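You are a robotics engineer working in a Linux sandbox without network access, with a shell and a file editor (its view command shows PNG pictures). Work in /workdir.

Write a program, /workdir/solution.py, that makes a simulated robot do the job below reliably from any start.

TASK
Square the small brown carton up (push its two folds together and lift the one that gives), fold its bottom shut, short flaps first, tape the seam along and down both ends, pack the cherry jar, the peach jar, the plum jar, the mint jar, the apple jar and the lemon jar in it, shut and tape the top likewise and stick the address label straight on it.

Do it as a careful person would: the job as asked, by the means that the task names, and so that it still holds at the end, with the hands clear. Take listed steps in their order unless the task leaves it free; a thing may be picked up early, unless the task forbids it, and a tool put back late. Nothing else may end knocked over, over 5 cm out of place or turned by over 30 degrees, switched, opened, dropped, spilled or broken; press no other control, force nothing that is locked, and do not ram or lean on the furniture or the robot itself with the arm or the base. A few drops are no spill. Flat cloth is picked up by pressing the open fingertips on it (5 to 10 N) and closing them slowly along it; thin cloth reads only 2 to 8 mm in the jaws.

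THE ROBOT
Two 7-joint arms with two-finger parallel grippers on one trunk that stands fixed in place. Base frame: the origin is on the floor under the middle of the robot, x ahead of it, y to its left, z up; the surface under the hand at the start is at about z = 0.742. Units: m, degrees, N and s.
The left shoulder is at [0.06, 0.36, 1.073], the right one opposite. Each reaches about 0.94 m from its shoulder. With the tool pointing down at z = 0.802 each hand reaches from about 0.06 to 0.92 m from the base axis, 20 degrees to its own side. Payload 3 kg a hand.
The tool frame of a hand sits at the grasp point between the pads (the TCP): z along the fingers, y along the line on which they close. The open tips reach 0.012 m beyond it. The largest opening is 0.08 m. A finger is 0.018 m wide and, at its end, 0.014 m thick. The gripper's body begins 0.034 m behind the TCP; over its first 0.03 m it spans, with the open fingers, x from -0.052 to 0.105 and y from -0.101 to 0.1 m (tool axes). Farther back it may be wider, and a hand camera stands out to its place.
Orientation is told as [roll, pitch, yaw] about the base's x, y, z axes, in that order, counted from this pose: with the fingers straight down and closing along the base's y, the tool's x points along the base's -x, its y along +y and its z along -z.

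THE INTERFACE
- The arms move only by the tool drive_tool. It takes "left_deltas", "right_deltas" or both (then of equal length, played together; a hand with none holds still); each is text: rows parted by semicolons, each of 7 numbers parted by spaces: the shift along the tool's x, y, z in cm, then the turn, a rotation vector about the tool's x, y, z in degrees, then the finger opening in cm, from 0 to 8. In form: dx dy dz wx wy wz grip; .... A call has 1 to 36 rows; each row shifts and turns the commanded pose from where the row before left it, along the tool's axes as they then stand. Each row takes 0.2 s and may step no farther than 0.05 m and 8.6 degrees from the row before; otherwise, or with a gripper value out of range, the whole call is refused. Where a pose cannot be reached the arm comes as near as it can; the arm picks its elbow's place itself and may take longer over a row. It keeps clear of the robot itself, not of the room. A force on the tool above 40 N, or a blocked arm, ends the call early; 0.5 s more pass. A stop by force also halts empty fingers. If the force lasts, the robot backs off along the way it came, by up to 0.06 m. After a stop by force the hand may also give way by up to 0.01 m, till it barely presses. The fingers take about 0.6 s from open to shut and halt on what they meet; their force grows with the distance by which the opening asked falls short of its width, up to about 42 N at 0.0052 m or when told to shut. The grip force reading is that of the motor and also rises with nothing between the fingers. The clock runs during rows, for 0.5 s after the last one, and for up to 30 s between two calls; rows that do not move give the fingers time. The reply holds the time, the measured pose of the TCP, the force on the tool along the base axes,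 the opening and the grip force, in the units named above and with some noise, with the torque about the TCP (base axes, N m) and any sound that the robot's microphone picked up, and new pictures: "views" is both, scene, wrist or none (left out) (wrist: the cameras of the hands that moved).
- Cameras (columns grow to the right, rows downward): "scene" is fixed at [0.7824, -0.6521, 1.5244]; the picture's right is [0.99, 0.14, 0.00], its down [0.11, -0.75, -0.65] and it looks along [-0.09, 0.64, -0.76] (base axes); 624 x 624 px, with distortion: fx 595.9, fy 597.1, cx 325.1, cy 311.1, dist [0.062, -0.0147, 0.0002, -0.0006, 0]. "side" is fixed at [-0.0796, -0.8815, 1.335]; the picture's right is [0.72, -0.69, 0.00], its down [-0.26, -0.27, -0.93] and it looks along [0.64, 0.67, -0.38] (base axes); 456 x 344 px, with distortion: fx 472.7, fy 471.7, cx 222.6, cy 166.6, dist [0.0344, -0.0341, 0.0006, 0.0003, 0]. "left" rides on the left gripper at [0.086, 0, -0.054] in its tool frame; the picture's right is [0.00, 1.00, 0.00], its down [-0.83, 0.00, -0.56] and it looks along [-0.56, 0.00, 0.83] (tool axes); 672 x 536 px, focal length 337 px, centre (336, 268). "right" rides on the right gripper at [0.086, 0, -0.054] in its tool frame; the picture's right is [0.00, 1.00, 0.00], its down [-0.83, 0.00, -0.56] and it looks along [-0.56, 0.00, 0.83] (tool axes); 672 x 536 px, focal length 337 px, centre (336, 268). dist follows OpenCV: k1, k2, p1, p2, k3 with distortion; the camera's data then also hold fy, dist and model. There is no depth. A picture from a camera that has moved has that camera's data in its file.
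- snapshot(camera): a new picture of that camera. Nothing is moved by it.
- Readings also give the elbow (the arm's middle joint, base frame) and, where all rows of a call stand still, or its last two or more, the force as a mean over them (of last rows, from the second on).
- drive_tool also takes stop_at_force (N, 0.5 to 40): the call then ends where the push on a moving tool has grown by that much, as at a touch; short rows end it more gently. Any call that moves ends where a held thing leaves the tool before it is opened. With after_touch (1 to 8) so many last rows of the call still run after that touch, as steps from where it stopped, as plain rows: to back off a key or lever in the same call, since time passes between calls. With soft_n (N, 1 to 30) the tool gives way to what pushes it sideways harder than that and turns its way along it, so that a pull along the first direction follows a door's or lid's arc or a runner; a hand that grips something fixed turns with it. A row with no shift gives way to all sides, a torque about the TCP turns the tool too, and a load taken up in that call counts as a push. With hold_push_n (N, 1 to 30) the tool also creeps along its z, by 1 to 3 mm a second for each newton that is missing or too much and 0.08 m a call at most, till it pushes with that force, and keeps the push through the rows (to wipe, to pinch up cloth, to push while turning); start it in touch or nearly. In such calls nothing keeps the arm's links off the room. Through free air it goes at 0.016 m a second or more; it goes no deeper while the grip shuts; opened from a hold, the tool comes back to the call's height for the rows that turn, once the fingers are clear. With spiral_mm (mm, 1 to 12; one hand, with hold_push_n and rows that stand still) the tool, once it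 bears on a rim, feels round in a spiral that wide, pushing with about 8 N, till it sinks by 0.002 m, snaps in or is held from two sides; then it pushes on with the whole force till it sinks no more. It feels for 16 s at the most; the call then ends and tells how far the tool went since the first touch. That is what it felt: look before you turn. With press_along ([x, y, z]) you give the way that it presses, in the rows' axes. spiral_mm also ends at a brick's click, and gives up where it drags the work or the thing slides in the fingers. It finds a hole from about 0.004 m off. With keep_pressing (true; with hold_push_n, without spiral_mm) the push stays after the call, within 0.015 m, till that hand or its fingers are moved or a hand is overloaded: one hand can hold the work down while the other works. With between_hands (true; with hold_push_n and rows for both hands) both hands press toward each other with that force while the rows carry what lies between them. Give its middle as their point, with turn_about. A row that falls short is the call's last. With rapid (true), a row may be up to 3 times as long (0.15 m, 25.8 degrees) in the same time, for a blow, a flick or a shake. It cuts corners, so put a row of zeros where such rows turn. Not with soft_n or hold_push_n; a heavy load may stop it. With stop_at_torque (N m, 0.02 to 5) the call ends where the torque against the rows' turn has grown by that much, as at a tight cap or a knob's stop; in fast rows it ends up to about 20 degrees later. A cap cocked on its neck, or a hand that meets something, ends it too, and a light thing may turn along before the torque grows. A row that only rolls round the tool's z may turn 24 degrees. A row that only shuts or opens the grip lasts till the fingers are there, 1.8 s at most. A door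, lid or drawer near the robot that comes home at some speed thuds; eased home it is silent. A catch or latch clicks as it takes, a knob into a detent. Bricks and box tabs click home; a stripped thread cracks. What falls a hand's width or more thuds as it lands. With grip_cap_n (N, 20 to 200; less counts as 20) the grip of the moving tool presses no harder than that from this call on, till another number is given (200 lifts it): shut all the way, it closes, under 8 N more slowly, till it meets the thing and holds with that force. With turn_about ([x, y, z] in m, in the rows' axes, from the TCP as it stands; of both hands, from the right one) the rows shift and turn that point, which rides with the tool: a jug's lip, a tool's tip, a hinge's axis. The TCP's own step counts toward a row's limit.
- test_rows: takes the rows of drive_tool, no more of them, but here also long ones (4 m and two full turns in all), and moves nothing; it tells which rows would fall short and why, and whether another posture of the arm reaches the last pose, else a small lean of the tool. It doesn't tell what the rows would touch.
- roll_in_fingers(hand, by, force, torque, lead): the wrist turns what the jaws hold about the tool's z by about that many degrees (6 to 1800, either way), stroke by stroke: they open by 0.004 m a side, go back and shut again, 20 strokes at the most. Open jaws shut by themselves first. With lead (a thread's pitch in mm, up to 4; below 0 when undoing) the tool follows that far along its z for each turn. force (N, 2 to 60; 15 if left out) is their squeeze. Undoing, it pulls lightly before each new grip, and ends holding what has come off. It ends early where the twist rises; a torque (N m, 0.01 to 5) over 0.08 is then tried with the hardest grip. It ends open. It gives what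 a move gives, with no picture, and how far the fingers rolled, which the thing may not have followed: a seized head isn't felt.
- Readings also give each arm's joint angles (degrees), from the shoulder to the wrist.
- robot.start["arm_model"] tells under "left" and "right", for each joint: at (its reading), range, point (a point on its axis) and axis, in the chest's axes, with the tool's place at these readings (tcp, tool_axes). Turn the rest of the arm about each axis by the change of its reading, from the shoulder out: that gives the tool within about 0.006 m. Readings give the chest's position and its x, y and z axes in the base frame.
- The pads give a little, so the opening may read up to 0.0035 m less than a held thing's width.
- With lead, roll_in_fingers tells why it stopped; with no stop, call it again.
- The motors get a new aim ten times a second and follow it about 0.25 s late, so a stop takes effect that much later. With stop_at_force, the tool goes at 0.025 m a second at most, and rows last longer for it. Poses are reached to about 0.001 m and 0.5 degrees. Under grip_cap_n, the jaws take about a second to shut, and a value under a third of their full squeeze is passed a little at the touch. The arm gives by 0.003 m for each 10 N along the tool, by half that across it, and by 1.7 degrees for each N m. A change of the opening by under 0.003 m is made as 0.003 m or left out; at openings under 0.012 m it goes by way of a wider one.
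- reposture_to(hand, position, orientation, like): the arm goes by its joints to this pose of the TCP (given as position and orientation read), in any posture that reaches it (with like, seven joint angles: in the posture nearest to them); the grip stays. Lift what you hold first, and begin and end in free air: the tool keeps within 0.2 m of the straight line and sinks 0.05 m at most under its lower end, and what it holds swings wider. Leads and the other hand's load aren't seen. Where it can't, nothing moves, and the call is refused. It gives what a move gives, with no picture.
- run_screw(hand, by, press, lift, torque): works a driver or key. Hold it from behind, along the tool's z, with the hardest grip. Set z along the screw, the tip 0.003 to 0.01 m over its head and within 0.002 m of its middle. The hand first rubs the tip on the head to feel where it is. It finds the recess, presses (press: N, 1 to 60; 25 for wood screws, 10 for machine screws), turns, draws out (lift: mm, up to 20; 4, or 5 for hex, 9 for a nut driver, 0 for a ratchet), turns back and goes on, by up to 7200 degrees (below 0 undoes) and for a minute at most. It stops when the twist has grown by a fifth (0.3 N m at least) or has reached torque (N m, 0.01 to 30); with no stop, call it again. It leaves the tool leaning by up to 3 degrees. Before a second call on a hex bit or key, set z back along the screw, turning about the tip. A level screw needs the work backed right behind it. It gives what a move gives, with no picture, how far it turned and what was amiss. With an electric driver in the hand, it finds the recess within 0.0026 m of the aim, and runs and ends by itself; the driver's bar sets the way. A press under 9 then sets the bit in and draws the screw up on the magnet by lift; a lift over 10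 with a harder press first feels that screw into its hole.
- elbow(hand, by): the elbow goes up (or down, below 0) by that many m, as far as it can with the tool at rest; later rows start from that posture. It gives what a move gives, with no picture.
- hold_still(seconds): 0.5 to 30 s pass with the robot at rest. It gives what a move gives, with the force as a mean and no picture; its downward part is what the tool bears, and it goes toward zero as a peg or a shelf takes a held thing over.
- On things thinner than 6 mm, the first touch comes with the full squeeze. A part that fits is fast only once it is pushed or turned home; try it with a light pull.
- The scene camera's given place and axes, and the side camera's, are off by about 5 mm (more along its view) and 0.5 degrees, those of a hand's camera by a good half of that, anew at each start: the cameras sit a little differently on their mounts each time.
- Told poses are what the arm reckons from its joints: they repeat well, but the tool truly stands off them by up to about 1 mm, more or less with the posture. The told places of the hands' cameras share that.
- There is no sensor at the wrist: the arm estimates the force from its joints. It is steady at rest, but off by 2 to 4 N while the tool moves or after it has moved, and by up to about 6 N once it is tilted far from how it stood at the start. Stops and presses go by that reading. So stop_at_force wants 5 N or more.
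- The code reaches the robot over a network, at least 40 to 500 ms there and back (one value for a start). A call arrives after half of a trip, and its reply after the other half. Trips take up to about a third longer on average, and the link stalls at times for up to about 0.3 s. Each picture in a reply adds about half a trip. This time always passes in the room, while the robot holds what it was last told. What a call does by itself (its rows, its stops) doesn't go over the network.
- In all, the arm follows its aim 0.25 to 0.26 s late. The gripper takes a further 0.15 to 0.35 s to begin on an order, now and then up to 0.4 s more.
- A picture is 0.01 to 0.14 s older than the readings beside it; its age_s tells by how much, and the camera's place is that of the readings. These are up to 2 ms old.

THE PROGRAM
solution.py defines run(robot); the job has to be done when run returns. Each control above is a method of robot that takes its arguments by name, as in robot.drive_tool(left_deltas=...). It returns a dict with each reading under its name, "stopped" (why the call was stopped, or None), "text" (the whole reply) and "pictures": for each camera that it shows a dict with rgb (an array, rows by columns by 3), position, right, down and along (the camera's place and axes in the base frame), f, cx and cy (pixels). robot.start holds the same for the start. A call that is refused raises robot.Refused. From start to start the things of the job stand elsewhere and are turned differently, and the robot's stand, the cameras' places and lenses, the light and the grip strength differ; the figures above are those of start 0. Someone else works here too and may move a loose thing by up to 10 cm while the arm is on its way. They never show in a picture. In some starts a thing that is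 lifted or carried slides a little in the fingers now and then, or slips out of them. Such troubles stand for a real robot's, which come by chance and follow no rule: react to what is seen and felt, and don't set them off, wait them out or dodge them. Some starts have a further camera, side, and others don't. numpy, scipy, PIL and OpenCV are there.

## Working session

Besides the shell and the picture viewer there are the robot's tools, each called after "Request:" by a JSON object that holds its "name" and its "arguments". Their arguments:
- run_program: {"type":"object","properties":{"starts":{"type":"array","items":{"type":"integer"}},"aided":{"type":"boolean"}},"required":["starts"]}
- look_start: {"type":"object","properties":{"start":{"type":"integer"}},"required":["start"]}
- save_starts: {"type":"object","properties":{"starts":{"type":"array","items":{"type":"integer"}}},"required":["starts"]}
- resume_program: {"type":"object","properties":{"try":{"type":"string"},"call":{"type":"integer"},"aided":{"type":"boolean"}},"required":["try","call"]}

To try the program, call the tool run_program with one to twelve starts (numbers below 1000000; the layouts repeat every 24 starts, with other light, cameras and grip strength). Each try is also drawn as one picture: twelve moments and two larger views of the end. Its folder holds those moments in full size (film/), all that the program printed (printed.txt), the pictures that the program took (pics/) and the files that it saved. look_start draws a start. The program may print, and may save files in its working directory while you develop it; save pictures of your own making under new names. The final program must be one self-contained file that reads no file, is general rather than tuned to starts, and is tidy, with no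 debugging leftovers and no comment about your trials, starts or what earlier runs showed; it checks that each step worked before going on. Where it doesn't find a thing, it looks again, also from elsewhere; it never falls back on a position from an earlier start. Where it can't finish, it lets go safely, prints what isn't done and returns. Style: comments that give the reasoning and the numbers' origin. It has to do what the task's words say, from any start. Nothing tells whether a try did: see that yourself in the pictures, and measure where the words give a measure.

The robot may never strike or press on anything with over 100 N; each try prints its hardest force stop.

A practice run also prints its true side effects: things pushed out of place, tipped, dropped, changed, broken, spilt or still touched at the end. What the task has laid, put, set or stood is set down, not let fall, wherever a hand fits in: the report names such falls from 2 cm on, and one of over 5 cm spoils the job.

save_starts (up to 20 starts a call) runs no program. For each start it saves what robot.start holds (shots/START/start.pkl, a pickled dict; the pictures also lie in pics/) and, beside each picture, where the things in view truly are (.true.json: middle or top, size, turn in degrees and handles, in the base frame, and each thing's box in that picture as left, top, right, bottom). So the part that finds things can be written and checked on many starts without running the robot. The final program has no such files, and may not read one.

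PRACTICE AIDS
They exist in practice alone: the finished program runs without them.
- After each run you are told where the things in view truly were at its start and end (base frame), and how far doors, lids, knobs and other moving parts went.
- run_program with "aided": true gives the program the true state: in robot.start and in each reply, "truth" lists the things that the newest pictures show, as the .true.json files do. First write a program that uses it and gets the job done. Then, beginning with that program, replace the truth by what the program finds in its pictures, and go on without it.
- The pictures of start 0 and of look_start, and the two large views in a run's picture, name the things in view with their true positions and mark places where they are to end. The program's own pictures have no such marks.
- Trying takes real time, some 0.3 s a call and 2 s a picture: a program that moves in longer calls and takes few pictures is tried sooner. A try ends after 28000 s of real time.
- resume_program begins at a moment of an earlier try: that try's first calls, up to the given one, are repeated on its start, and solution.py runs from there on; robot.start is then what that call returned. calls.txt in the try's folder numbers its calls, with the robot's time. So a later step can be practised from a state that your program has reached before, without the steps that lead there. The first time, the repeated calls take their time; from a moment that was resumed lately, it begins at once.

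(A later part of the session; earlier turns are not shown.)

```bash
cd /workdir && cat src/f_job*
```

```text
# ---------------------------------------------------------------- the job

# Survey stations: x, distance to each side, z, yaw (camera outward), roll (outward), pitch.
STATIONS = ((0.70, 0.225, 1.05, 0, 0, 0), (0.68, 0.225, 1.05, 0, 0, 22), (0.70, 0.27, 1.04, 90, 15, 0))
# Where the jars go, in the task's order: a, n, the hand's yaw and lean, and the side to which the jar is
# then pushed. The hand cannot reach the corners, and the middle ones go first, while there is room for it.
SLOTS = ((0, -0.027, -50, 0, 0), (0, 0.027, -50, 0, 0), (0.05, 0.015, 0, 5, 1),
         (0.05, -0.015, 0, 5, 0), (-0.05, -0.015, 180, 5, -1), (-0.05, 0.015, 180, 5, 0))
# Postures with the right hand at the carton's near end and the left one at its far end, the elbows apart.
NEAR_END, FAR_END = (0, 0, 35, 135, 15, 30, -6), (-5, 30, 30, 90, -5, 50, -130)
# With the elbow straight up, the left shoulder does not wind itself up to its stop while the gun goes round the carton.
GUN_ALOFT = (5, 14, 0, 95, 0, 90, -170)


class Job:
    def __init__(self, robot):
        self.arms, self.room = Arms(robot), Room()
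        self.flat, self.angle = None, 2.0  # the lying carton and how far it is open
        self.work = None                   # where it is to stand
        self.box, self.skew = None, 0.0    # the standing carton and how far it is out of square
        self.spread = (-85, -85)           # the angles at which its long flaps rest
        self.packed = []                   # the places of the jars in it
        self.gun_home = None               # where the tape gun lay, while it is away from there
        self.hold = None                   # how it sits in the fingers, while it is held

    def withdraw(self, *hands):
        """Up, and back to the hand's own side."""
        for hand in hands:
            self.arms.go(hand, self.arms.aim[hand].raised_to(0.98))
            y = min(self.work.origin[1] + 0.38 * SIDE[hand], self.room.wall - 0.22)
            self.arms.repose(hand, Pose((0.52, y, 1.07), DOWN, 8))

    def flank(self):
        """Both hands over the standing carton's sides, cameras outward. The one nearer its middle goes first."""
        box = self.box
        for hand in sorted(HANDS, key=lambda hand: abs(box.local(self.arms.aim[hand].place)[1])):
            self.arms.repose(hand, Pose(box.at(0, 0.14 * SIDE[hand], 0.16), box.down(-90 * SIDE[hand]), 8))

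    # ------------------------------------------------------------ finding things

    def survey(self):
        arms = self.arms
        views = [arms.view(hand, arms.reply["pictures"][hand]) for hand in HANDS]
        for hand in HANDS:  # the readings are rounded; from here on the aims are known exactly
            arms.repose(hand, arms.aim[hand], arms.reply[hand + "_joint angles"])
        # The carton lies where both hands reach; the stations are laid round it.
        middle = locate(views, lying_outline, cardness, TABLE, (0.69, 0.03, 0), (0.12, 0.15), 24)[0].origin[1]
        for shift in (vec(0, 0, 0), vec(-0.06, 0.03, 0.03), vec(0.02, -0.04, -0.03)):
            for x, across, z, yaw, roll, pitch in STATIONS:
                arms.both(lambda hand: [Pose(shift + (x, middle - 0.02 + SIDE[hand] * across, z),
                                             down(-SIDE[hand] * yaw, SIDE[hand] * roll, pitch), 8)], wait=1)
                views += arms.look(*HANDS)
            missing = self.read_room(views, middle)
            if not missing:
                return self.choose_work_place()
            views = views[-2 * len(STATIONS):]
        raise Trouble("not found: " + ", ".join(missing))

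    def read_room(self, views, middle):
        """Finds everything in the survey's pictures and returns what is missing."""
        room = self.room
        lids = name_jars(gather_lids(views, (0.76, middle), (0.25, 0.55)), list(JAR_TINTS))
        self.arms.mounts = fit_mounts([group for group in lids.values() if len(group) > 1])
        for view in views:
            view.remount(self.arms.mounts[view.hand])
        room.jars = {name: lid_place(group) for name, group in lids.items()}
        shares = {}
        self.flat, _, shares["carton"] = locate(views, lying_outline, cardness, TABLE, (0.69, middle, 0), 0.13, 24)
        room.gun, _, shares["tape gun"] = locate(views, gun_outline, redness, GUN_Z, (0.7, middle + 0.35, 0), 0.16, 36,
                                                 [0.012], [0.003])
        room.label, _, shares["label"] = locate(views, label_outline, whiteness, LABEL_Z, (0.78, middle - 0.36, 0), 0.19, 42)
        room.leaflet, _, shares["leaflet"] = locate(views, leaflet_outline, greyness, TABLE, (0.87, middle, 0), (0.06, 0.1), 6)
        room.front, right, room.wall = table_edges(views, middle)
        room.right = min(right, room.label.origin[1] - 0.06)  # the feeder stands on the table
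        return [name for name, share in shares.items() if share < 0.35] + [
            name + " jar" for name in JAR_TINTS if len(lids.get(name, ())) < 2]

    def choose_work_place(self):
        """At the table's edge and turned by 20 degrees, both arms get round the carton, the gun too.

        Of those places it takes the one nearest the middle that leaves the hands clear of gun and feeder.
        """
        def merit(box):
            poses = [fold_pose(box, hand, -88) + 0.025 * SIDE[hand] * box.left for hand in HANDS]
            poses += [clamp_pose(hand, box.at(-0.068, 0, 0.05), box.heading, 0, -0.025) for hand in HANDS]
            poses += [fold_pose(box, "right", 90), rim_pose(box, 0, -0.068, 38),
                      clamp_pose("right", box.origin + (0.07, 0, 0.084), 10, 90, -0.01)]
            free = min(self.room.room_for(pose, self.room.jars) for pose in poses)
            return min(free, 0.015) - 0.02 * abs(box.origin[1] - 0.02)

        self.work = max((Frame(self.room.front + 0.068, y, 20, UPRIGHT) for y in np.arange(-0.01, 0.131, 0.01)), key=merit)

    def find_lying(self, views, angles, spread):
        """Fits the lying carton, which is open by about one of these angles."""
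        flat, (angle,), share = max((locate(views, lying_outline, cardness, TABLE, self.flat.pose, 0.12, 18, [angle], [spread])
                                     for angle in angles), key=lambda fit: fit[2])
        if share > 0.4:
            self.flat, self.angle = flat, angle
        return share > 0.4

    def look_at_lying(self, angles, spread):
        """Both cameras look in from above the folds."""
        arms = self.arms
        for shift in (0, -0.05, 0.04):
            flat = self.flat
            arms.together({hand: [arms.aim[hand].raised_to(0.93)] for hand in HANDS})
            poses = {"left": Pose(flat.at(shift, 0.15, 0.24), flat.down(-90), 8),
                     "right": Pose(flat.at(shift, -0.17, 0.24), flat.down(0, 15), 8)}
            for hand in sorted(HANDS, key=lambda hand: abs(flat.local(arms.aim[hand].place)[1])):
                arms.repose(hand, poses[hand])
            arms.together({hand: [pose] for hand, pose in poses.items()})
            views = arms.look(*HANDS)
            self.room.notice_jars(views, flat.origin[:2], (0.22, 0.42))
            if self.find_lying(views, angles, spread):
                return
        raise Trouble("the lying carton is not to be seen")

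    def find_box(self, views, flaps):
        """Fits the standing carton, its long flaps at about these angles. Returns their angles, or None."""
        skew, spread = (0, 0.1) if min(flaps) > 60 else (self.skew, 3)  # shut flaps hold it square
        box, (*angles, skew), share = locate(views, top_outline, cardness, self.box.origin[2], self.box.pose, 0.12, 15,
                                             [*flaps, skew], [8, 8, spread])
        if share < 0.4:
            return None
        self.box, self.skew = box, skew
        return angles

    def side_views(self, failure, hands=HANDS, lift=0.0):
        """The hands' cameras look in from the sides, from another place each time that they are asked."""
        for a, h in ((0, 0.15), (-0.04, 0.2), (0.04, 0.18)):
            box = self.box
            self.arms.together({hand: [Pose(box.at(a, 0.13 * SIDE[hand], h + lift), box.down(-90 * SIDE[hand]), 8)]
                                for hand in hands}, wait=1)
            yield self.arms.look(*hands)
        raise Trouble(failure)

    def look_at_box(self, flaps, hands=HANDS):
        fits = (self.find_box(views, flaps) for views in self.side_views("the standing carton is not to be seen", hands))
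        return next(filter(None, fits))

    def look_at_open_box(self, lean):
        """Makes sure that the carton stands square, with its flaps up. From high up the fingers hide none of them."""
        self.flank()
        for views in self.side_views("the carton is not seen to stand open and square", lift=0.08):
            box, (_, skew), share = locate(views, rim_outline, cardness, self.box.origin[2], self.box.pose, 0.12, 21,
                                           [lean, 0], [4, 5])
            if share > 0.65 and abs(skew) < 8:
                self.box = box
                return

    # ------------------------------------------------------------ jars

    def hand_for(self, name):
        return "left" if self.room.jars[name][1] > self.work.origin[1] else "right"

    def keep_out(self):
        """Where the carton or the hands will come down to a jar's height before the jars are packed."""
        if self.room.carton:
            return []
        zones = [(self.work, (-0.165, 0.165), (-0.09, 0.09)), (self.work, (-0.115, 0.125), (-0.16, 0.16)),
                 (self.work, (-0.09, -0.045), (-0.195, 0.195)),  # the cameras, when the carton is turned over
                 (self.room.gun, *OVER_HANDLE)]
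        if self.box is None:
            zones += [(self.flat, (-FLAT_DEPTH, FLAT_DEPTH), (-FOLD, FOLD)), (self.flat, (-0.101, 0.101), (0, FOLD + 0.08)),
                      (self.flat, (-0.025, 0.025), (-FOLD - 0.1, FOLD + 0.165))]
        return zones

    def in_the_way(self, lid, margin=0.006):
        return any(outside(lid, *zone) < JAR_R + margin for zone in self.keep_out())

    def packable(self, hand, name, lid):
        return all(self.room.jar_grip(hand, name, lid, [PACK_GRIP], [lean]) for lean in (0, 5))

    def must_move(self, name):
        """Whether a jar can be taken and is in the way, or has a better place where an upright hand gets at it."""
        hand, lid = self.hand_for(name), self.room.jars[name]
        if not self.in_the_way(lid) and self.packable(hand, name, lid):
            return False
        grip = self.room.any_grip(hand, name, *PARKING)
        return bool(grip and self.free_spot(hand, name, *grip[1:3], self.in_the_way(lid)))

    def clear_the_table(self):
        """Near jars go first, which makes room for a hand that leans over to the far ones."""
        jars = self.room.jars
        for _ in range(2 * len(JAR_TINTS)):
            name = next(filter(self.must_move, sorted(jars, key=lambda name: jars[name][0])), None)
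            if not name:
                break
            self.carry(name, self.set_aside)
        if any(self.in_the_way(lid, 0) for lid in jars.values()):
            raise Trouble("the jars cannot be cleared away")

    def carry(self, name, errand, *details):
        """Runs an errand with a jar and tells whether it got there. One that slips out is looked for."""
        arms, hand = self.arms, self.hand_for(name)
        if arms.aim[other(hand)].place[2] < 1.05:
            self.withdraw(other(hand))
        with suppress(Slipped):
            errand(hand, name, *details)
            return True
        below = self.room.jars[name] = vec(*arms.aim[hand].place[:2], TABLE + JAR_H)
        arms.go(hand, arms.aim[hand].raised_to(TRANSIT), arms.aim[hand].raised_to(TRANSIT + 0.05).opened(8))
        for yaw in (0, -90, 20, -60):
            arms.repose(hand, Pose((min(below[0], 0.75), below[1], TRANSIT + 0.08), down(yaw * SIDE[hand]), 8))
            if name in self.room.notice_jars(arms.look(hand), below[:2], 0.2, self.is_packed):
                return False
        raise Trouble(f"the {name} jar slipped out and is not to be seen standing")

    def free_spot(self, hand, name, lean, height, at_need):
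        """The free place nearest the table's front on the hand's side and the yaw to set a jar down there, or None.

        At need it may be one from which the jar has to be moved once more before it is packed.
        """
        room, side = self.room, SIDE[hand]
        spots = [vec(x, y, TABLE + JAR_H) for x in np.arange(room.front + 0.045, 0.82, 0.01)
                 for y in np.arange(room.right + 0.04, room.wall - 0.1, 0.01) if side * (y - self.work.origin[1]) > 0]
        spots.sort(key=lambda spot: spot[0] + 0.4 * side * spot[1])
        spots = [spot for spot in spots if not self.in_the_way(spot, 0.012)]
        for space, final in [(0.022, True), (0.012, True)] + [(0.008, False)] * at_need:
            for spot in spots:
                if room.clearance(spot + circle(JAR_R, 12) - JAR_H * Z, [name]) > space:
                    grip = room.jar_grip(hand, name, spot, [height], [lean])
                    if grip and (not final or self.packable(hand, name, spot)):
                        return spot, grip[0]
        return None

    def swing_to(self, hand, place, yaw, lean, **options):
        """Moves an upright hand, turning it the way round that its last joint allows."""
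        start = self.arms.aim[hand]
        goal = upright_grip(place, yaw, lean, start.grip)
        twist = yaw_of(hand, goal) - yaw_of(hand, start)
        halfway = Pose((start.place + goal.place) / 2, turn(Z, -twist / 2) @ goal.axes, start.grip)
        self.arms.go(hand, *([halfway] if abs(twist) > 90 else []), goal, **options)

    def take_jar(self, hand, name, heights, leans):
        """Looks at the jar from close above, grips it and lifts it. Returns the grip's lean and height."""
        arms, room = self.arms, self.room
        arms.go(hand, arms.aim[hand].raised_to(TRANSIT).opened(JAR_OPEN))
        hover = 0.06
        for _ in range(8):
            lid = room.jars[name]
            grip = room.any_grip(hand, name, heights, leans)
            if not grip:
                raise Cramped(f"no way to grip the {name} jar")
            yaw, lean, height, way_out = grip
            self.swing_to(hand, vec(*lid[:2], TRANSIT) + way_out, yaw, lean)
            arms.go(hand, upright_grip(lid + hover * Z + way_out, yaw, lean, JAR_OPEN), step=0.03, wait=1)
            seen = room.notice_jars(arms.look(hand), lid[:2], 0.14, self.is_packed)
            moved = norm(room.jars[name] - lid) > 0.008
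            if name in seen and hover < 0.1 and not moved:
                pose = upright_grip(room.jars[name] + height * Z, yaw, lean, JAR_OPEN)
                with suppress(Trouble):  # a finger that meets the lid stops the hand
                    arms.go(hand, pose.raised_to(lid[2] + 0.025) + way_out, pose + way_out, pose, step=0.012, wait=1)
< truncated lines 256-585 >
...mes the angle.
            hold.slid, hold.askew = hold.slid + GUN_HANDLE * sin(abs(hold.askew)), 0
            roll((near, heights[0], 74), step=0.005, wait=3)
            # Under load the roller locks on the edge, so it is eased round it.
            roll((near + 0.003, 0.001, 78), (near + 0.005, 0.009, 85), (near + 0.011, 0.015, 92),
                 (near + 0.021, 0.018, 100), step=0.008, swing=4, wait=2)
            if stuck:
                break
        else:
            raise Trouble("the tape does not take")
        top = 0.018 - arms.press("left", -Z, 0.003, hold.roller)[1]
        roll((near + 0.044, top, 100), step=0.008, wait=1)
        self.pin_carton()  # the tape now holds the flaps
        # The gun tips back on the way: below 135 degrees its blade would cut the tape at the far wall.
        # The arm's reach, and lower down the leaflet, allow no more than 143.
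        far = near + 2 * end
        roll((0, top, 104), (0.046, top, 118), (far - 0.029, top, 143), step=0.012, swing=5)
        roll((far - 0.016, top - 0.001, 143), (far - 0.004, top, 143), (far + 0.006, 0.004, 143), step=0.005)
        wall, _ = self.roll_on_wall(far + 0.009, heights, 143, force)
        # Tipped forward, the blade meets the tape. The roller eases off and goes on a little, which keeps that taut.
        arms.sounds = ""
        for k, pitch in enumerate(range(137, 116, -4)):
            roll((wall - 0.002 + 0.001 * k, -TAIL - 0.002 * (k + 1), pitch), swing=2, wait=2)
            if "snap" in arms.sounds or norm(arms.lag("left")) > 0.006:  # or the gun's frame bears on the carton
                break
        roll((wall + 0.012, -TAIL, pitch), (wall + 0.014, 0.04, 115), step=0.02)
        roll((0.05, 0.08, 90, 0.1))

    def taped(self):
        """Looks at both ends, and tells whether tape covers the seam and runs down each of them."""
        arms, box = self.arms, self.box
        arms.shift("right", 0.1 * Z)
        self.flank()
        if min(self.look_at_box((90, 90))) < 72:
            raise Trouble("the tape does not hold the flaps")
        box = self.box
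        arms.repose("right", Pose(box.at(-0.14, -0.01, 0.11), box.down(0, 10), 8), NEAR_END)
        arms.repose("left", Pose(box.at(0.14, 0.01, 0.11), box.down(-180, -10), 8), FAR_END)
        far, near = arms.look(*HANDS)
        self.flank()
        seam, end = [(a, CARD / 2) for a in np.linspace(-0.1, 0.1, 11)], HALF_L + CARD / 2
        depths = (-0.01, -0.018, -0.026, -0.034)  # the other strip's tails may reach up to here
        found = [tape_contrast([far, near], box, seam), tape_contrast([near], box, [(-end, h) for h in depths]),
                 tape_contrast([far], box, [(end, h) for h in depths])]
        return all((contrasts > 0.1).mean() > 0.7 for contrasts in found)  # tape gives 0.3, bare card 0

    def tape(self):
        for again in (0, 1):
            if again:
                self.arms.go("right", rim_pose(self.box, 0, -0.068, 38) + 0.08 * Z)
                self.pin_carton()
            self.carry_gun(self.bring_gun)
            self.lay_strip(5.2 + again)
            self.carry_gun(self.put_gun_back)
            if self.taped():
                return
        raise Trouble("the tape does not cover the seam and both ends")

    # ------------------------------------------------------------ turning over

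    def turn_over(self):
        """Both hands lay the carton on its far end; then the left one lifts it upright by a flap."""
        arms, box, work = self.arms, self.box, self.work
        # The hands clamp it near the end that comes up, so that they stay high over the table.
        start, heading = box.at(-0.068, 0, -0.024), 10
        lying = vec(work.origin[0] + 0.07, work.origin[1], TABLE + HALF_L + CARD / 2 + 0.068)
        rim = FLAP + WALL_H - 0.023  # from the clamp to the open flaps' edges

        def clamp(*stages, **options):
            arms.both(lambda hand: [clamp_pose(hand, *stage) for stage in stages], **options)

        for hand, like in (("left", (15, 25, 0, 125, 120, 70, -160)), ("right", (-10, 45, 20, 90, 65, 85, -130))):
            arms.repose(hand, clamp_pose(hand, start + 0.15 * Z, box.heading, 0, -0.04), like)
        clamp((start, box.heading, 0, -0.025), (start, box.heading, 0, -0.008), step=0.025)
        clamp((start, box.heading, 0, 0.005), step=0.003, wait=2)  # about 9 N
        arc = []
        for roll in np.linspace(0, 90, 13):
            place = start + (lying - start) * roll / 90
            place[2] = TABLE + 0.02 + (lying[2] - TABLE) * sin(roll) + rim * cos(roll)
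            arc.append((place, box.heading + (heading - box.heading) * roll / 90, roll, 0.005))
        clamp(*arc, step=0.02)
        clamp((lying, heading, 90, 0.005), step=0.005, wait=2)
        clamp((lying, heading, 90, -0.006), step=0.004)
        clamp((lying + 0.02 * Z, heading, 90, -0.03), (lying + 0.12 * Z, heading, 90, -0.05))
        self.withdraw("right")

        def carrying(place, yaw, roll, grip=0):
            return Pose(place, turn(Z, yaw) @ down(180, 0, roll - 90), grip)

        ahead = turn(Z, heading)
        pinch = carrying(lying + ahead @ vec(0.022 - rim, HALF_W, -0.058), heading, 0, 4)
        arms.repose("left", Pose((0.48, work.origin[1] + 0.18, 1.08), down(-90), 4))
        arms.repose("left", pinch + ahead @ vec(-0.08, 0.02, 0.12), (50, 32, 0, 135, -120, 85, -14))
        arms.go("left", pinch - 0.05 * ahead[:, 0], pinch, step=0.02, wait=1)
        self.pinch_flap("left")
        stand, arc = work.at(0.01, HALF_W, FLAP - 0.022), []
        for roll in np.linspace(0, 90, 13):
            place = pinch.place + (stand - pinch.place) * roll / 90
            place[2] = TABLE + 0.025 + (pinch.place[2] - TABLE) * cos(roll) + (stand[2] - TABLE) * sin(roll)
            arc.append(carrying(place, heading + (work.heading - heading) * roll / 90, roll))
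        arms.go("left", *arc, step=0.02)
        arms.go("left", carrying(stand, work.heading, 90), step=0.006, wait=2)
        arms.set_grip("left", 3)
        arms.shift("left", 0.1 * Z)
        self.box = work

    # ------------------------------------------------------------ packing

    def pack(self):
        self.room.carton = self.box
        for name, slot in zip(JAR_TINTS, SLOTS):
            for _ in range(4):
                try:
                    if self.carry(name, self.pack_jar, *slot):
                        break
                except Cramped:  # it was moved to where only a leaning hand gets it
                    self.carry(name, self.set_aside)
            else:
                raise Trouble(f"the {name} jar does not get into the carton")
        self.flank()
        views = []
        for pair in self.side_views("not all the jars are seen to stand in the carton"):
            views += pair
            self.spread = self.find_box(pair, self.spread) or self.spread
            lids = gather_lids(views, self.box.origin[:2], 0.13, TABLE + 1.5 * CARD + JAR_H)
            if sum(self.room.in_carton(lid_place(group)) for group in lids) >= len(SLOTS):
                self.room.carton = None
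                return

    def pack_jar(self, hand, name, a, n, yaw, lean, push):
        arms, side = self.arms, SIDE[hand]
        self.take_jar(hand, name, [PACK_GRIP], [lean])
        del self.room.jars[name]
        box = self.box
        yaw += box.heading

        def at(a, n, h, grip=0):
            return upright_grip(box.at(a, n, h), yaw, lean, grip)

        # The jar comes in from the side, between the short flaps. At the ends the floor is two cards thick.
        low = TABLE + (2 * CARD if a else CARD) + JAR_H + PACK_GRIP - UPRIGHT
        arms.go(hand, arms.aim[hand].raised_to(TRANSIT), step=0.03)
        self.swing_to(hand, box.at(0.9 * a, 0.17 * side, 0.11), yaw, lean)
        arms.go(hand, at(0.9 * a, n, 0.11), at(a, n, 0.06), wait=1)
        arms.go(hand, at(a, n, low + 0.006), step=0.012, wait=1)
        arms.go(hand, at(a, n, low), step=0.003, wait=2)
        if not self.holds_jar(hand):
            raise Slipped(name)
        arms.set_grip(hand, 5.4)
        arms.shift(hand, 0.025 * Z, step=0.012)
        if push:
            arms.go(hand, at(a, n - 0.045 * push, low + 0.025), at(a, n - 0.045 * push, low), step=0.012, wait=1)
            arms.go(hand, at(a, 0.0115 * push, low), step=0.005, wait=2)
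            arms.go(hand, at(a, 0.005 * push, low), at(a, 0.005 * push, low + 0.03), step=0.015)
        self.packed.append(vec(a, 0.048 * push if push else n))
        arms.go(hand, at(0.8 * a, 0, 0.11, JAR_OPEN))

    # ------------------------------------------------------------ the label

    def take_label(self):
        arms, room = self.arms, self.room
        for shift in (0, -0.04, 0.02, -0.02):
            label = room.label
            arms.repose("right", Pose(label.at(shift - 0.07, 0, 0.17), label.down(), 8))
            label, _, share = locate(arms.look("right"), label_outline, whiteness, LABEL_Z, label.pose, 0.12, 21)
            if share < 0.6:
                continue
            room.label = label
            # Its near end sticks out of the feeder. It is pinched a little above its plane, so as not to lever it.
            slant = np.clip(label.heading - bearing("right", label.origin) - 5, 0, 20)  # or the wrist would not bend far enough
            pinch = label_pose(label.at(LABEL_BITE - LABEL_L / 2, 0, 0.004), label.heading, slant, 3)
            arms.repose("right", pinch - 0.06 * label.along + 0.12 * Z, (-70, 70, 63, 122, -150, 36, 0))
            arms.go("right", pinch - 0.04 * label.along, pinch, step=0.02, wait=1)
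            arms.set_grip("right", 1.4)
            arms.set_grip("right", 0, grip_cap_n=25)
            arms.shift("right", 0.02 * Z, step=0.005)
            arms.shift("right", 0.04 * Z + 0.01 * label.along, step=0.008)
            arms.shift("right", 0.07 * Z + 0.01 * label.along, step=0.015)
            return slant
        raise Trouble("the label is not to be seen")

    def lay_label(self, slant):
        arms, box, free = self.arms, self.box, LABEL_L - LABEL_BITE

        def laying(h, back=0.0, grip=0):
            """The label hangs at 46 degrees. Its far end lands first, and the hand sinks round that end."""
            chord = free - np.interp(h, [0.018, 0.05], [0.0025, 0.0005])
            a = LABEL_L / 2 - np.sqrt(chord ** 2 - min(h, 0.07) ** 2)
            return label_pose(box.at(a - back, LABEL_N, CARD / 2 + h), box.heading, slant, grip)

        arms.go("right", laying(0.13), laying(0.09), step=0.03, wait=2)
        arms.go("right", *map(laying, (0.07, 0.06, 0.05, 0.04, 0.03, 0.024, 0.019)), step=0.006, wait=1)
        # The glue holds on to the lower finger, which is therefore drawn out slowly, along the label.
        arms.set_grip("right", 1.2)
        arms.go("right", laying(0.019, 0.035, 1.2), step=0.004, wait=1)
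        arms.go("right", label_pose(box.at(-0.12, LABEL_N, 0.14), box.heading, slant, 1.2))

    def dab_label(self):
        """From the middle outward, with about 10 N. Rubbing would drag the carton along."""
        arms, box = self.arms, self.box

        def dabbing(a, h, grip):
            return Pose(box.at(a, LABEL_N, CARD / 2 + TIP + h), box.down(), grip)

        heights = (0.012, *np.arange(0.005, -0.004, -CREEP), -0.003, -0.003, 0.012, 0.012)
        arms.repose("right", dabbing(0, 0.15, 0))
        for grip in (0, 4):
            arms.go("right", dabbing(0, 0.02, grip), wait=2)
            arms.go("right", *[dabbing(0.016 * place, h, grip) for place in (0, 1, 2, 3, -1, -2, -3) for h in heights])
        arms.shift("right", 0.1 * Z)

    def stick_label(self):
        """A label that is not on the carton afterwards may have stayed on its feeder, and is looked for there."""
        for _ in range(3):
            self.withdraw("left")
            with suppress(Slipped):
                self.lay_label(self.take_label())
                self.dab_label()
            self.arms.go("right", self.arms.aim["right"].raised_to(0.98).opened(8))
            self.flank()
            self.look_at_box((90, 90))
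            label, _, share = locate(self.arms.look(*HANDS), label_outline, whiteness, UPRIGHT + CARD / 2,
                                     (*self.box.at(0, LABEL_N)[:2], self.box.heading), 0.04, 21)
            if share > 0.5:
                self.withdraw(*HANDS)
                if abs(label.heading - self.box.heading) > 5:
                    raise Trouble("the label does not lie straight")
                return
        raise Trouble("the label does not get onto the carton")

    # ------------------------------------------------------------ all of it

    def steps(self):
        return [("find the things", self.survey),
                ("square the carton up", self.square_up),
                ("stand it bottom up", self.stand_bottom_up),
                ("spread the long bottom flaps", lambda: self.splay(11)),  # the pinching has bent them
                ("fold the bottom shut", lambda: self.fold_shut(112)),
                ("tape the bottom", self.tape),
                ("turn the carton over", self.turn_over),
                ("spread the long top flaps", lambda: self.splay(0)),
                ("pack the jars", self.pack),
                ("fold the top shut", lambda: self.fold_shut(106)),  # the jars stop the short flaps sooner
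                ("tape the top", self.tape),
                ("stick the label on", self.stick_label)]

    def let_go(self):
        """Lays the gun back, lowers whatever else is held till it bears on something, and takes the hands away."""
        arms, failures = self.arms, (Trouble, self.arms.robot.Refused)
        for hand in HANDS:
            arms.aim[hand] = arms.reading(hand).opened(arms.aim[hand].grip)
        with suppress(*failures):
            if self.hold and arms.opening("left") > GUN_HANDLE / 2:
                arms.shift("left", -0.1 * arms.aim["left"].axes @ self.hold.roller, step=0.005)  # 2 cm off the carton
                self.put_gun_back()
        holding = [hand for hand in HANDS if arms.aim[hand].grip == 0 and arms.opening(hand) > 0.0015]
        with suppress(*failures):
            if holding:
                drop = min(arms.aim[hand].place[2] for hand in holding) - TABLE - 0.03
                arms.together({hand: [arms.aim[hand] - drop * Z] for hand in holding}, step=0.01, stop_at_force=6)
        for hand in HANDS:
            with suppress(*failures):
                arms.set_grip(hand, min(100 * arms.opening(hand) + 1.2, 8))
                arms.go(hand, arms.aim[hand].raised_to(1.05), step=0.015)


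def run(robot):
    job = Job(robot)
    steps = job.steps()
    for index, (name, step) in enumerate(steps):
        try:
            step()
        except (Trouble, robot.Refused) as trouble:
            job.let_go()
            print(f"Stopped: {trouble}. Not done: {'; '.join(name for name, _ in steps[index:])}.")
            return
    print("The carton is packed, taped and labelled.")
```

```bash
cd /workdir && sed -n 254,590p src/f_job.py
```

```text
                with suppress(Trouble):  # a finger that meets the lid stops the hand
                    arms.go(hand, pose.raised_to(lid[2] + 0.025) + way_out, pose + way_out, pose, step=0.012, wait=1)
                    arms.set_grip(hand, 0, grip_cap_n=200)
                    if self.holds_jar(hand):
                        drawn = pose.opened(0) + 0.003 * Z
                        arms.go(hand, drawn, drawn + way_out, drawn + way_out + 0.017 * Z, step=0.01)
                    if self.holds_jar(hand):
                        return lean, height
                arms.set_grip(hand, JAR_OPEN)
                arms.go(hand, (pose + way_out).raised_to(arms.aim[hand].place[2]), pose + way_out + 0.05 * Z, step=0.012)
            hover = 0.06 if name in seen else min(hover + 0.08, 0.25)  # from higher up it sees more
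            arms.go(hand, arms.aim[hand].raised_to(TRANSIT))
        raise Trouble(f"the {name} jar cannot be picked up")

    def holds_jar(self, hand):
        return abs(self.arms.opening(hand) - 2 * JAR_R) < 0.006

    def is_packed(self, place):
        return any(norm(self.box.local(place)[:2] - slot) < 0.025 for slot in self.packed)

    def set_aside(self, hand, name):
        arms = self.arms
        lean, height = self.take_jar(hand, name, *PARKING)
        found = self.free_spot(hand, name, lean, height, True)
        if not found:
            raise Trouble(f"no room for the {name} jar")
        spot, yaw = found
        # The jar's foot passes over the feeder, or over the spread flaps.
        carry = (UPRIGHT + 0.03 if self.room.carton else LABEL_Z + 0.015) + JAR_H + height
        arms.go(hand, arms.aim[hand].raised_to(carry), step=0.03)
        self.swing_to(hand, vec(*spot[:2], carry), yaw, lean, step=0.03)
        pose = upright_grip(spot + height * Z, yaw, lean, 0)
        arms.go(hand, pose + 0.02 * Z, step=0.02)
        arms.go(hand, pose, step=0.005, wait=1)
        arms.set_grip(hand, JAR_OPEN)
        arms.go(hand, arms.aim[hand].raised_to(TRANSIT), step=0.025)
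        self.room.jars[name] = spot

    # ------------------------------------------------------------ squaring up

    def square_up(self):
        """Pushes the folds together and lifts the right one, whose hinge lies higher, till the walls stand upright."""
        # The fingers' edges are set at the two hinges; a carton that stays flat is tried a little higher or lower.
        for left, right in ((0.0034, 0.0095), (0.0027, 0.0085), (0.0042, 0.0105), (0.0027, 0.0105)):
            for _ in range(3):
                self.clear_the_table()
                self.look_at_lying([self.angle], 0.1 if self.angle < 5 else 6)
                if not any(map(self.in_the_way, self.room.jars.values())):
                    break
            risen = True
            with suppress(Trouble):  # after a stop by force the cameras tell how far it got
                risen = self.open_by_folds({"left": left, "right": right})
            self.arms.both(lambda hand: [self.arms.aim[hand] + 0.02 * SIDE[hand] * self.flat.left + 0.005 * Z], step=0.006)
            if risen:
                self.look_at_lying(range(4, 45, 8), 4)
                if self.angle > 18:
                    return
        raise Trouble("the carton stays flat")

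    def open_by_folds(self, heights):
        arms, flat = self.arms, self.flat

        def follow(angles, push, **options):
            poses = [squeeze_poses(flat, angle, push(angle), heights) for angle in angles]
            arms.both(lambda hand: [pose[hand] for pose in poses], wait=1, **options)

        beside = squeeze_poses(flat, 2, -0.015, heights)
        arms.both(lambda hand: [beside[hand].raised_to(0.9), beside[hand] + 0.015 * Z], step=0.03)
        follow([2], lambda angle: -0.015, step=0.004)
        follow([2], lambda angle: 0.012, step=0.004)  # about 22 N

        def push(angle):
            return np.interp(angle, [8, 20, 40], [0.012, 0.006, 0.002])

        follow(range(4, 35, 2), push, step=0.01)
        # If the walls have risen, the folds are now 0.345 m apart; a carton that lifts like a plank keeps its 0.36.
        span = norm(arms.reading("left").world(vec(-0.009, 0, TIP)) - arms.reading("right").world(vec(0, -0.04, TIP)))
        opened = span < 0.351
        if opened:
            follow([*range(36, 50, 2), *range(50, 58), *range(58, 93, 2)], push, step=0.01)  # at 54 it meets the lump
            follow([92], lambda angle: -0.012, step=0.003)  # the hook gets off the wall's top before it sinks
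            follow(range(89, 19, -3), lambda angle: -0.012, step=0.02)
        else:
            follow(range(32, 1, -3), push, step=0.01)
        return opened

    def stand_bottom_up(self):
        """Stands the carton on its top flaps and opens it past square, since its creases spring back by 48 degrees."""
        arms, flat = self.arms, self.flat
        self.withdraw("right")
        # The upper wall's bottom flap is pinched in line with the carton's balance point.
        offset = -HALF_W * cos(self.angle)
        crease = flat.at(-WALL_H / 2, FOLD - HALF_L + offset, 0.0055 + 2 * HALF_W * sin(self.angle))

        def carrying(place, dip, grip=0):
            return Pose(place, flat.down(-90, PINCH_TWIST, dip - 90), grip)

        # The hand dips by 25 degrees to keep its body off the table. The carton gives way by 6 mm as the flap bends up.
        pinch = carrying(crease + (PINCH - 0.006) * (Z * sin(20) - flat.along * cos(20)), 25, 8)
        ready = pinch - 0.05 * flat.along
        arms.repose("left", carrying(ready.place + 0.14 * Z, 90))
        arms.go("left", carrying(ready.place + 0.1 * Z, 50, 8), ready + 0.03 * Z, ready)
        arms.go("left", pinch, step=0.015, wait=1)
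        self.pinch_flap("left")

        def hanging(dip):
            """The carton is above the jars by the time that it swings out of the place where it lay."""
            free = np.interp(dip, [25, 64], [0.015, JAR_H + 0.012])
            return carrying(vec(*pinch.place[:2], TABLE + free + (PINCH + WALL_H + FLAP) * sin(dip) + 0.09 * cos(dip)), dip)

        box = Frame(*self.work.pose, BOTTOM_UP)
        angle = 39  # it was opened to 88, and off its side its weight no longer holds it shut
        stand = shear_pose(box, "left", angle, offset, 0)
        arms.go("left", *map(hanging, range(25, 91, 13)), stand + (JAR_H + 0.016) * Z, stand + 0.02 * Z, step=0.025, swing=6)
        arms.go("left", stand - 0.003 * Z, step=0.004, wait=2)
        reach = np.clip(arms.reading("left").place[2] - BOTTOM_UP, PINCH - 0.004, PINCH + 0.01)
        self.box = box

        offsets = {"left": offset, "right": -0.02}  # away from the sharp corner, where a finger would not fit in

        def shear(angles, lean=22, hands=HANDS, **options):
            arms.together({hand: [shear_pose(box, hand, each, offsets[hand], lean, reach) for each in angles]
                           for hand in hands}, **options)

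        shear([angle], 10, ["left"], swing=5)  # any more and the stiff crease would tip the carton
        pinch = shear_pose(box, "right", angle, offsets["right"], 14, reach).opened(6.6)
        arms.repose("right", pinch + 0.08 * Z - 0.03 * box.left)
        arms.go("right", pinch + 0.045 * Z, pinch, step=0.015, wait=1)
        self.pinch_flap("right")
        # The corners stop at 135 degrees; then the flaps begin to twist the fingers open.
        shear(np.linspace(angle, 128, 20), wait=1)
        pinched = sum(map(arms.opening, HANDS))
        for each in range(137, 153, 3):
            shear([each], wait=2)
            if sum(map(arms.opening, HANDS)) > pinched + 0.001:
                break
        shear([each], wait=25)  # the set grows for some seconds
        shear(np.linspace(each, 88, 13))
        shear([88], lean=18, wait=1)
        for hand in ("right", "left"):
            arms.set_grip(hand, 4)
        arms.both(lambda hand: [arms.aim[hand] + 0.07 * Z + 0.04 * SIDE[hand] * box.left], step=0.025)

    def pinch_flap(self, hand):
        self.arms.set_grip(hand, 0, grip_cap_n=25)
        if not 0.0015 < self.arms.opening(hand) < 0.012:
            raise Trouble("the fingers missed the flap")

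    # ------------------------------------------------------------ folding

    def splay(self, lean):
        """Bends the long flaps, which lean out by about that much, out of the way. From 150 degrees they spring back to level."""
        self.look_at_open_box(lean)
        arms, box = self.arms, self.box
        arms.both(lambda hand: [splay_pose(box, hand, 12) + 0.06 * Z, splay_pose(box, hand, 12)], step=0.025)
        arms.both(lambda hand: [splay_pose(box, hand, angle) for angle in range(0, -151, -10)], wait=8)
        arms.both(lambda hand: [splay_pose(box, hand, angle) for angle in range(-135, -59, 15)]
                  + [splay_pose(box, hand, -60) + 0.08 * Z])
        self.spread = self.look_at_box((-85, -85))
        if max(self.spread) > -60:
            raise Trouble("a long flap does not stay out of the way")

    def fold_shut(self, deepest):
        """Short flaps first, then the long ones. The right hand is left holding both of these down."""
        arms, box = self.arms, self.box
        # The short flaps are overbent, both at once so that the carton stays put; they then rest at about 60 degrees.
        start = {hand: crease_pose(box, self.skew, hand, -24) for hand in HANDS}
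        arms.repose("right", start["right"] + 0.1 * Z, NEAR_END)
        arms.repose("left", start["left"] + 0.1 * Z, FAR_END)
        arms.both(lambda hand: [start[hand] + 0.05 * Z, start[hand]], step=0.025)
        arms.both(lambda hand: [crease_pose(box, self.skew, hand, angle) for angle in np.linspace(0, deepest, 12)], wait=12)
        arms.both(lambda hand: [crease_pose(box, self.skew, hand, angle) for angle in np.arange(deepest, 29, -15)]
                  + [crease_pose(box, self.skew, hand, 30) + 0.1 * Z])
        self.spread = self.look_at_box(self.spread)

        # The right fingers hold both short flaps down on the wall's edge, which also anchors the carton.
        box = self.box
        hold = rim_pose(box, 0, -0.079, 10)
        arms.together({"left": [Pose(box.at(-0.02, 0.2, 0.15), box.down(-90, -30), 8)], "right": [hold + 0.1 * Z]})
        arms.go("right", hold + 0.05 * Z, hold + 0.004 * Z, step=0.015, wait=2)
        arms.press("right", -Z, 0.006)
        self.fold_long_flap("left", self.spread[0], 0.006)
        arms.go("right", hold + 0.05 * Z - 0.02 * box.left)
        _, rest = self.look_at_box((90, self.spread[1]), ["right"])

        # Now the left hand is the anchor. It stands up on its pads meanwhile, or the carton would tip.
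        box = self.box
        anchor = [rim_pose(box, -0.025, 0.04, lean) - 0.006 * Z for lean in (40, 30, 20, 10)]
        arms.go("left", *anchor, swing=5)
        self.fold_long_flap("right", rest, 0.003)
        arms.go("left", *anchor[::-1], swing=5)
        # The right hand turns about its near finger till the far one lies on the left flap, and frees the left hand.
        pressing, pivot = arms.aim["right"], box.at(-0.012, 0.05 - HALF_W, CARD / 2)
        twisted = pressing.turned(turn(Z, 33), pivot)
        arms.go("right", *[pressing.turned(turn(Z, angle) @ turn(box.left, -3), pivot) for angle in (0, 8, 16, 24, 33)])
        arms.go("right", twisted, twisted - 0.0065 * Z, step=CREEP, swing=1, wait=2)
        shut = fold_pose(box, "left", 90)
        arms.go("left", shut + 0.01 * box.left + 0.015 * Z, shut + 0.12 * box.left + 0.08 * Z)
        if min(self.look_at_box((90, 90), ["left"])) < 72:
            raise Trouble("the long flaps are not shut")

    def fold_long_flap(self, hand, rest, press):
        box = self.box
        beside = fold_pose(box, hand, rest) + 0.025 * SIDE[hand] * box.left
        self.arms.go(hand, beside + 0.06 * Z, beside)
        self.arms.go(hand, *[fold_pose(box, hand, angle) for angle in np.linspace(rest, 76, 17)])
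        # At 90 degrees the flap lands hard on the short ones.
        self.arms.go(hand, fold_pose(box, hand, 83), fold_pose(box, hand, 90), fold_pose(box, hand, 90) - press * Z,
                     step=CREEP, wait=2)

    # ------------------------------------------------------------ taping

    def find_gun(self, views, share):
        """Tells whether it is seen where it was last. One that has fallen may point any way."""
        gun, _, found = locate(views, gun_outline, redness, GUN_Z, self.room.gun.pose, 0.2, 180, [0.012], [0.003])
        if found < share:
            return False
        gun.heading = (gun.heading + 180) % 360 - 180
        stays, self.room.gun = norm(gun.origin - self.room.gun.origin) < 0.015, gun
        return stays

    def grip_gun(self):
        """Finds the gun, makes sure from close above that it still lies there, and grips its handle."""
        arms, room = self.arms, self.room
        for shift in (0, -0.04, 0.02, -0.02, 0.04, 0):
            views = []
            for a, n, yaw in ((0.04, -0.05, -90), (0.05, 0, -180)):
                arms.repose("left", Pose(room.gun.at(a + shift, n, 0.21), room.gun.down(yaw), 8))
                views += arms.look("left")
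            if not self.find_gun(views, 0.5):
                continue
            arms.go("left", gun_pose(room.gun).opened(8) + 0.08 * Z, step=0.03, wait=1)
            if self.find_gun(arms.look("left"), 0.7):
                pose = gun_pose(room.gun).opened(5)
                arms.go("left", pose + 0.05 * Z, pose + 0.02 * Z, step=0.015)
                arms.go("left", pose + 0.006 * Z, step=0.005)
                arms.go("left", pose, step=CREEP, wait=2)
                arms.set_grip("left", 0, grip_cap_n=200)
                if abs(arms.opening("left") - GUN_HANDLE) < 0.004:
                    return
            arms.go("left", arms.aim["left"].opened(5), gun_pose(room.gun).opened(5) + 0.2 * Z, step=0.025)
        raise Trouble("the tape gun cannot be picked up")

    def over_gun(self):
        """Between the gun's place and the carton, where the wrist has room to turn it."""
        return Pose((0.62, self.box.origin[1] + 0.25, 1.1), turn(Y, 35) @ gun_pose(self.gun_home).axes, 0)

    def carry_gun(self, errand):
        """Tries an errand till it succeeds. For that the gun is picked up as need be, also where it has fallen."""
        arms, holding = self.arms, self.arms.aim["right"]
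        for _ in range(5):
            try:
                if not self.hold:
                    self.grip_gun()
                    self.gun_home, self.hold = self.gun_home or self.room.gun, GunHold(hub_rim(arms.picture("left")))
                    arms.shift("left", 0.02 * Z, step=0.01)
                    arms.shift("left", 0.18 * Z, step=0.03)
                    arms.repose("left", self.over_gun(), GUN_ALOFT)
                if errand():
                    return
            except Slipped:
                self.hold, self.room.gun = None, Frame(*arms.aim["left"].place[:2], self.gun_home.heading, GUN_Z)
                arms.go("right", holding, step=CREEP)
                arms.go("left", arms.aim["left"].opened(8).raised_to(1.0))
        raise Trouble("the tape gun does not stay in the fingers")

    def bring_gun(self):
        """Nose down to the near end. If it has turned in the fingers, it is laid back to be taken anew."""
        self.arms.go("left", self.hold.pose(self.box, -0.128, 0.06, 90, 0.08))
        seated = np.median(abs(hub_rim(self.arms.picture("left")) - self.hold.rim)) < 15  # pixels: 4 degrees or 3 mm
        if not seated:
            self.put_gun_back()
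        return seated

    def put_gun_back(self):
        """It comes down from high up, because its nose may hang low."""
        arms, home = self.arms, gun_pose(self.gun_home) - self.hold.slid * self.gun_home.along
        arms.go("left", arms.aim["left"].raised_to(1.08), self.over_gun())
        arms.repose("left", home + 0.2 * Z)
        arms.go("left", home + 0.02 * Z, step=0.015)
        arms.go("left", home, step=0.006, wait=2)
        arms.set_grip("left", 5)
        self.room.gun, self.gun_home, self.hold = self.gun_home, None, None
        arms.shift("left", 0.2 * Z)
        return True

    def roll(self, *path, **options):
        """Leads the gun's roller through points (a, h, pitch)."""
        self.arms.go("left", *[self.hold.pose(self.box, *point) for point in path], **options)

    def pin_carton(self):
        """The right hand holds it by the top of its wall, beside the seam, with about 20 N."""
        arms, hold = self.arms, rim_pose(self.box, 0, -0.068, 38)
        arms.go("right", arms.aim["right"] + 0.02 * Z, hold + 0.025 * Z, hold + 0.006 * Z, step=0.02, wait=1)
        arms.go("right", hold - 0.0075 * Z, step=CREEP, wait=2)

    def roll_on_wall(self, a, heights, pitch, force):
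        """From a, the roller goes in to the end wall and along it. Returns where it touched and whether tape stuck.

        Tape that sticks is heard to rip off the roll. That takes some 4 N at the roller, which is all that
        a grip of 25 N can give through so long a lever. So a weak hand is turned askew on the handle:
        its fingers then wedge it, with a leverage that grows by 3 % for each degree.
        """
        arms, hold, inward = self.arms, self.hold, -np.sign(a)

        def lag():
            return -inward * arms.lag("left", hold.roller) @ self.box.along

        def wanted():
            """The arm gives by about 0.27 mm for each newton, and by 1.7 degrees for each newton metre."""
            return force * (0.00027 + np.radians(1.7) * (arms.aim["left"].axes @ hold.roller)[2] ** 2)

        self.roll((a, heights[0], pitch), step=0.004, wait=2)
        free = lag()
        touch, aim = a + inward * np.array(arms.press("left", inward * self.box.along, wanted(), hold.roller))
        # Each newton at the roller takes 6 N of grip, or 10 degrees.
        hold.askew = -inward * np.clip(10 * (force - arms.reply["left_grip_force"] / 6.2), 0, 18)
        self.roll((aim, heights[0], pitch), swing=1.5, wait=1)
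        arms.sounds = ""
        for h in heights[1:]:
            aim += inward * np.clip(wanted() + free - lag(), -0.001, 0.0015)
            self.roll((aim, h, pitch), step=0.005, wait=1)
        return touch, "rip" in arms.sounds

    def lay_strip(self, force):
        """Up the near wall, along the seam and down the far wall, where the blade cuts the tape."""
        arms, hold, roll = self.arms, self.hold, self.roll
        end, heights = HALF_L + CARD / 2 + ROLLER_R, np.linspace(-0.011, -TAIL, 5)
        for more in (0, 0.5, 1):
            roll((-end - 0.02, 0.03, 90), (-end - 0.02, -TAIL, 74))
            near, stuck = self.roll_on_wall(-end - 0.012, heights[::-1], 74, force + more)
            # Eased off, the fingers pull the handle straight; it has then rocked out by about its width times the angle.
            hold.slid, hold.askew = hold.slid + GUN_HANDLE * sin(abs(hold.askew)), 0
            roll((near, heights[0], 74), step=0.005, wait=3)
            # Under load the roller locks on the edge, so it is eased round it.
            roll((near + 0.003, 0.001, 78), (near + 0.005, 0.009, 85), (near + 0.011, 0.015, 92),
                 (near + 0.021, 0.018, 100), step=0.008, swing=4, wait=2)
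```

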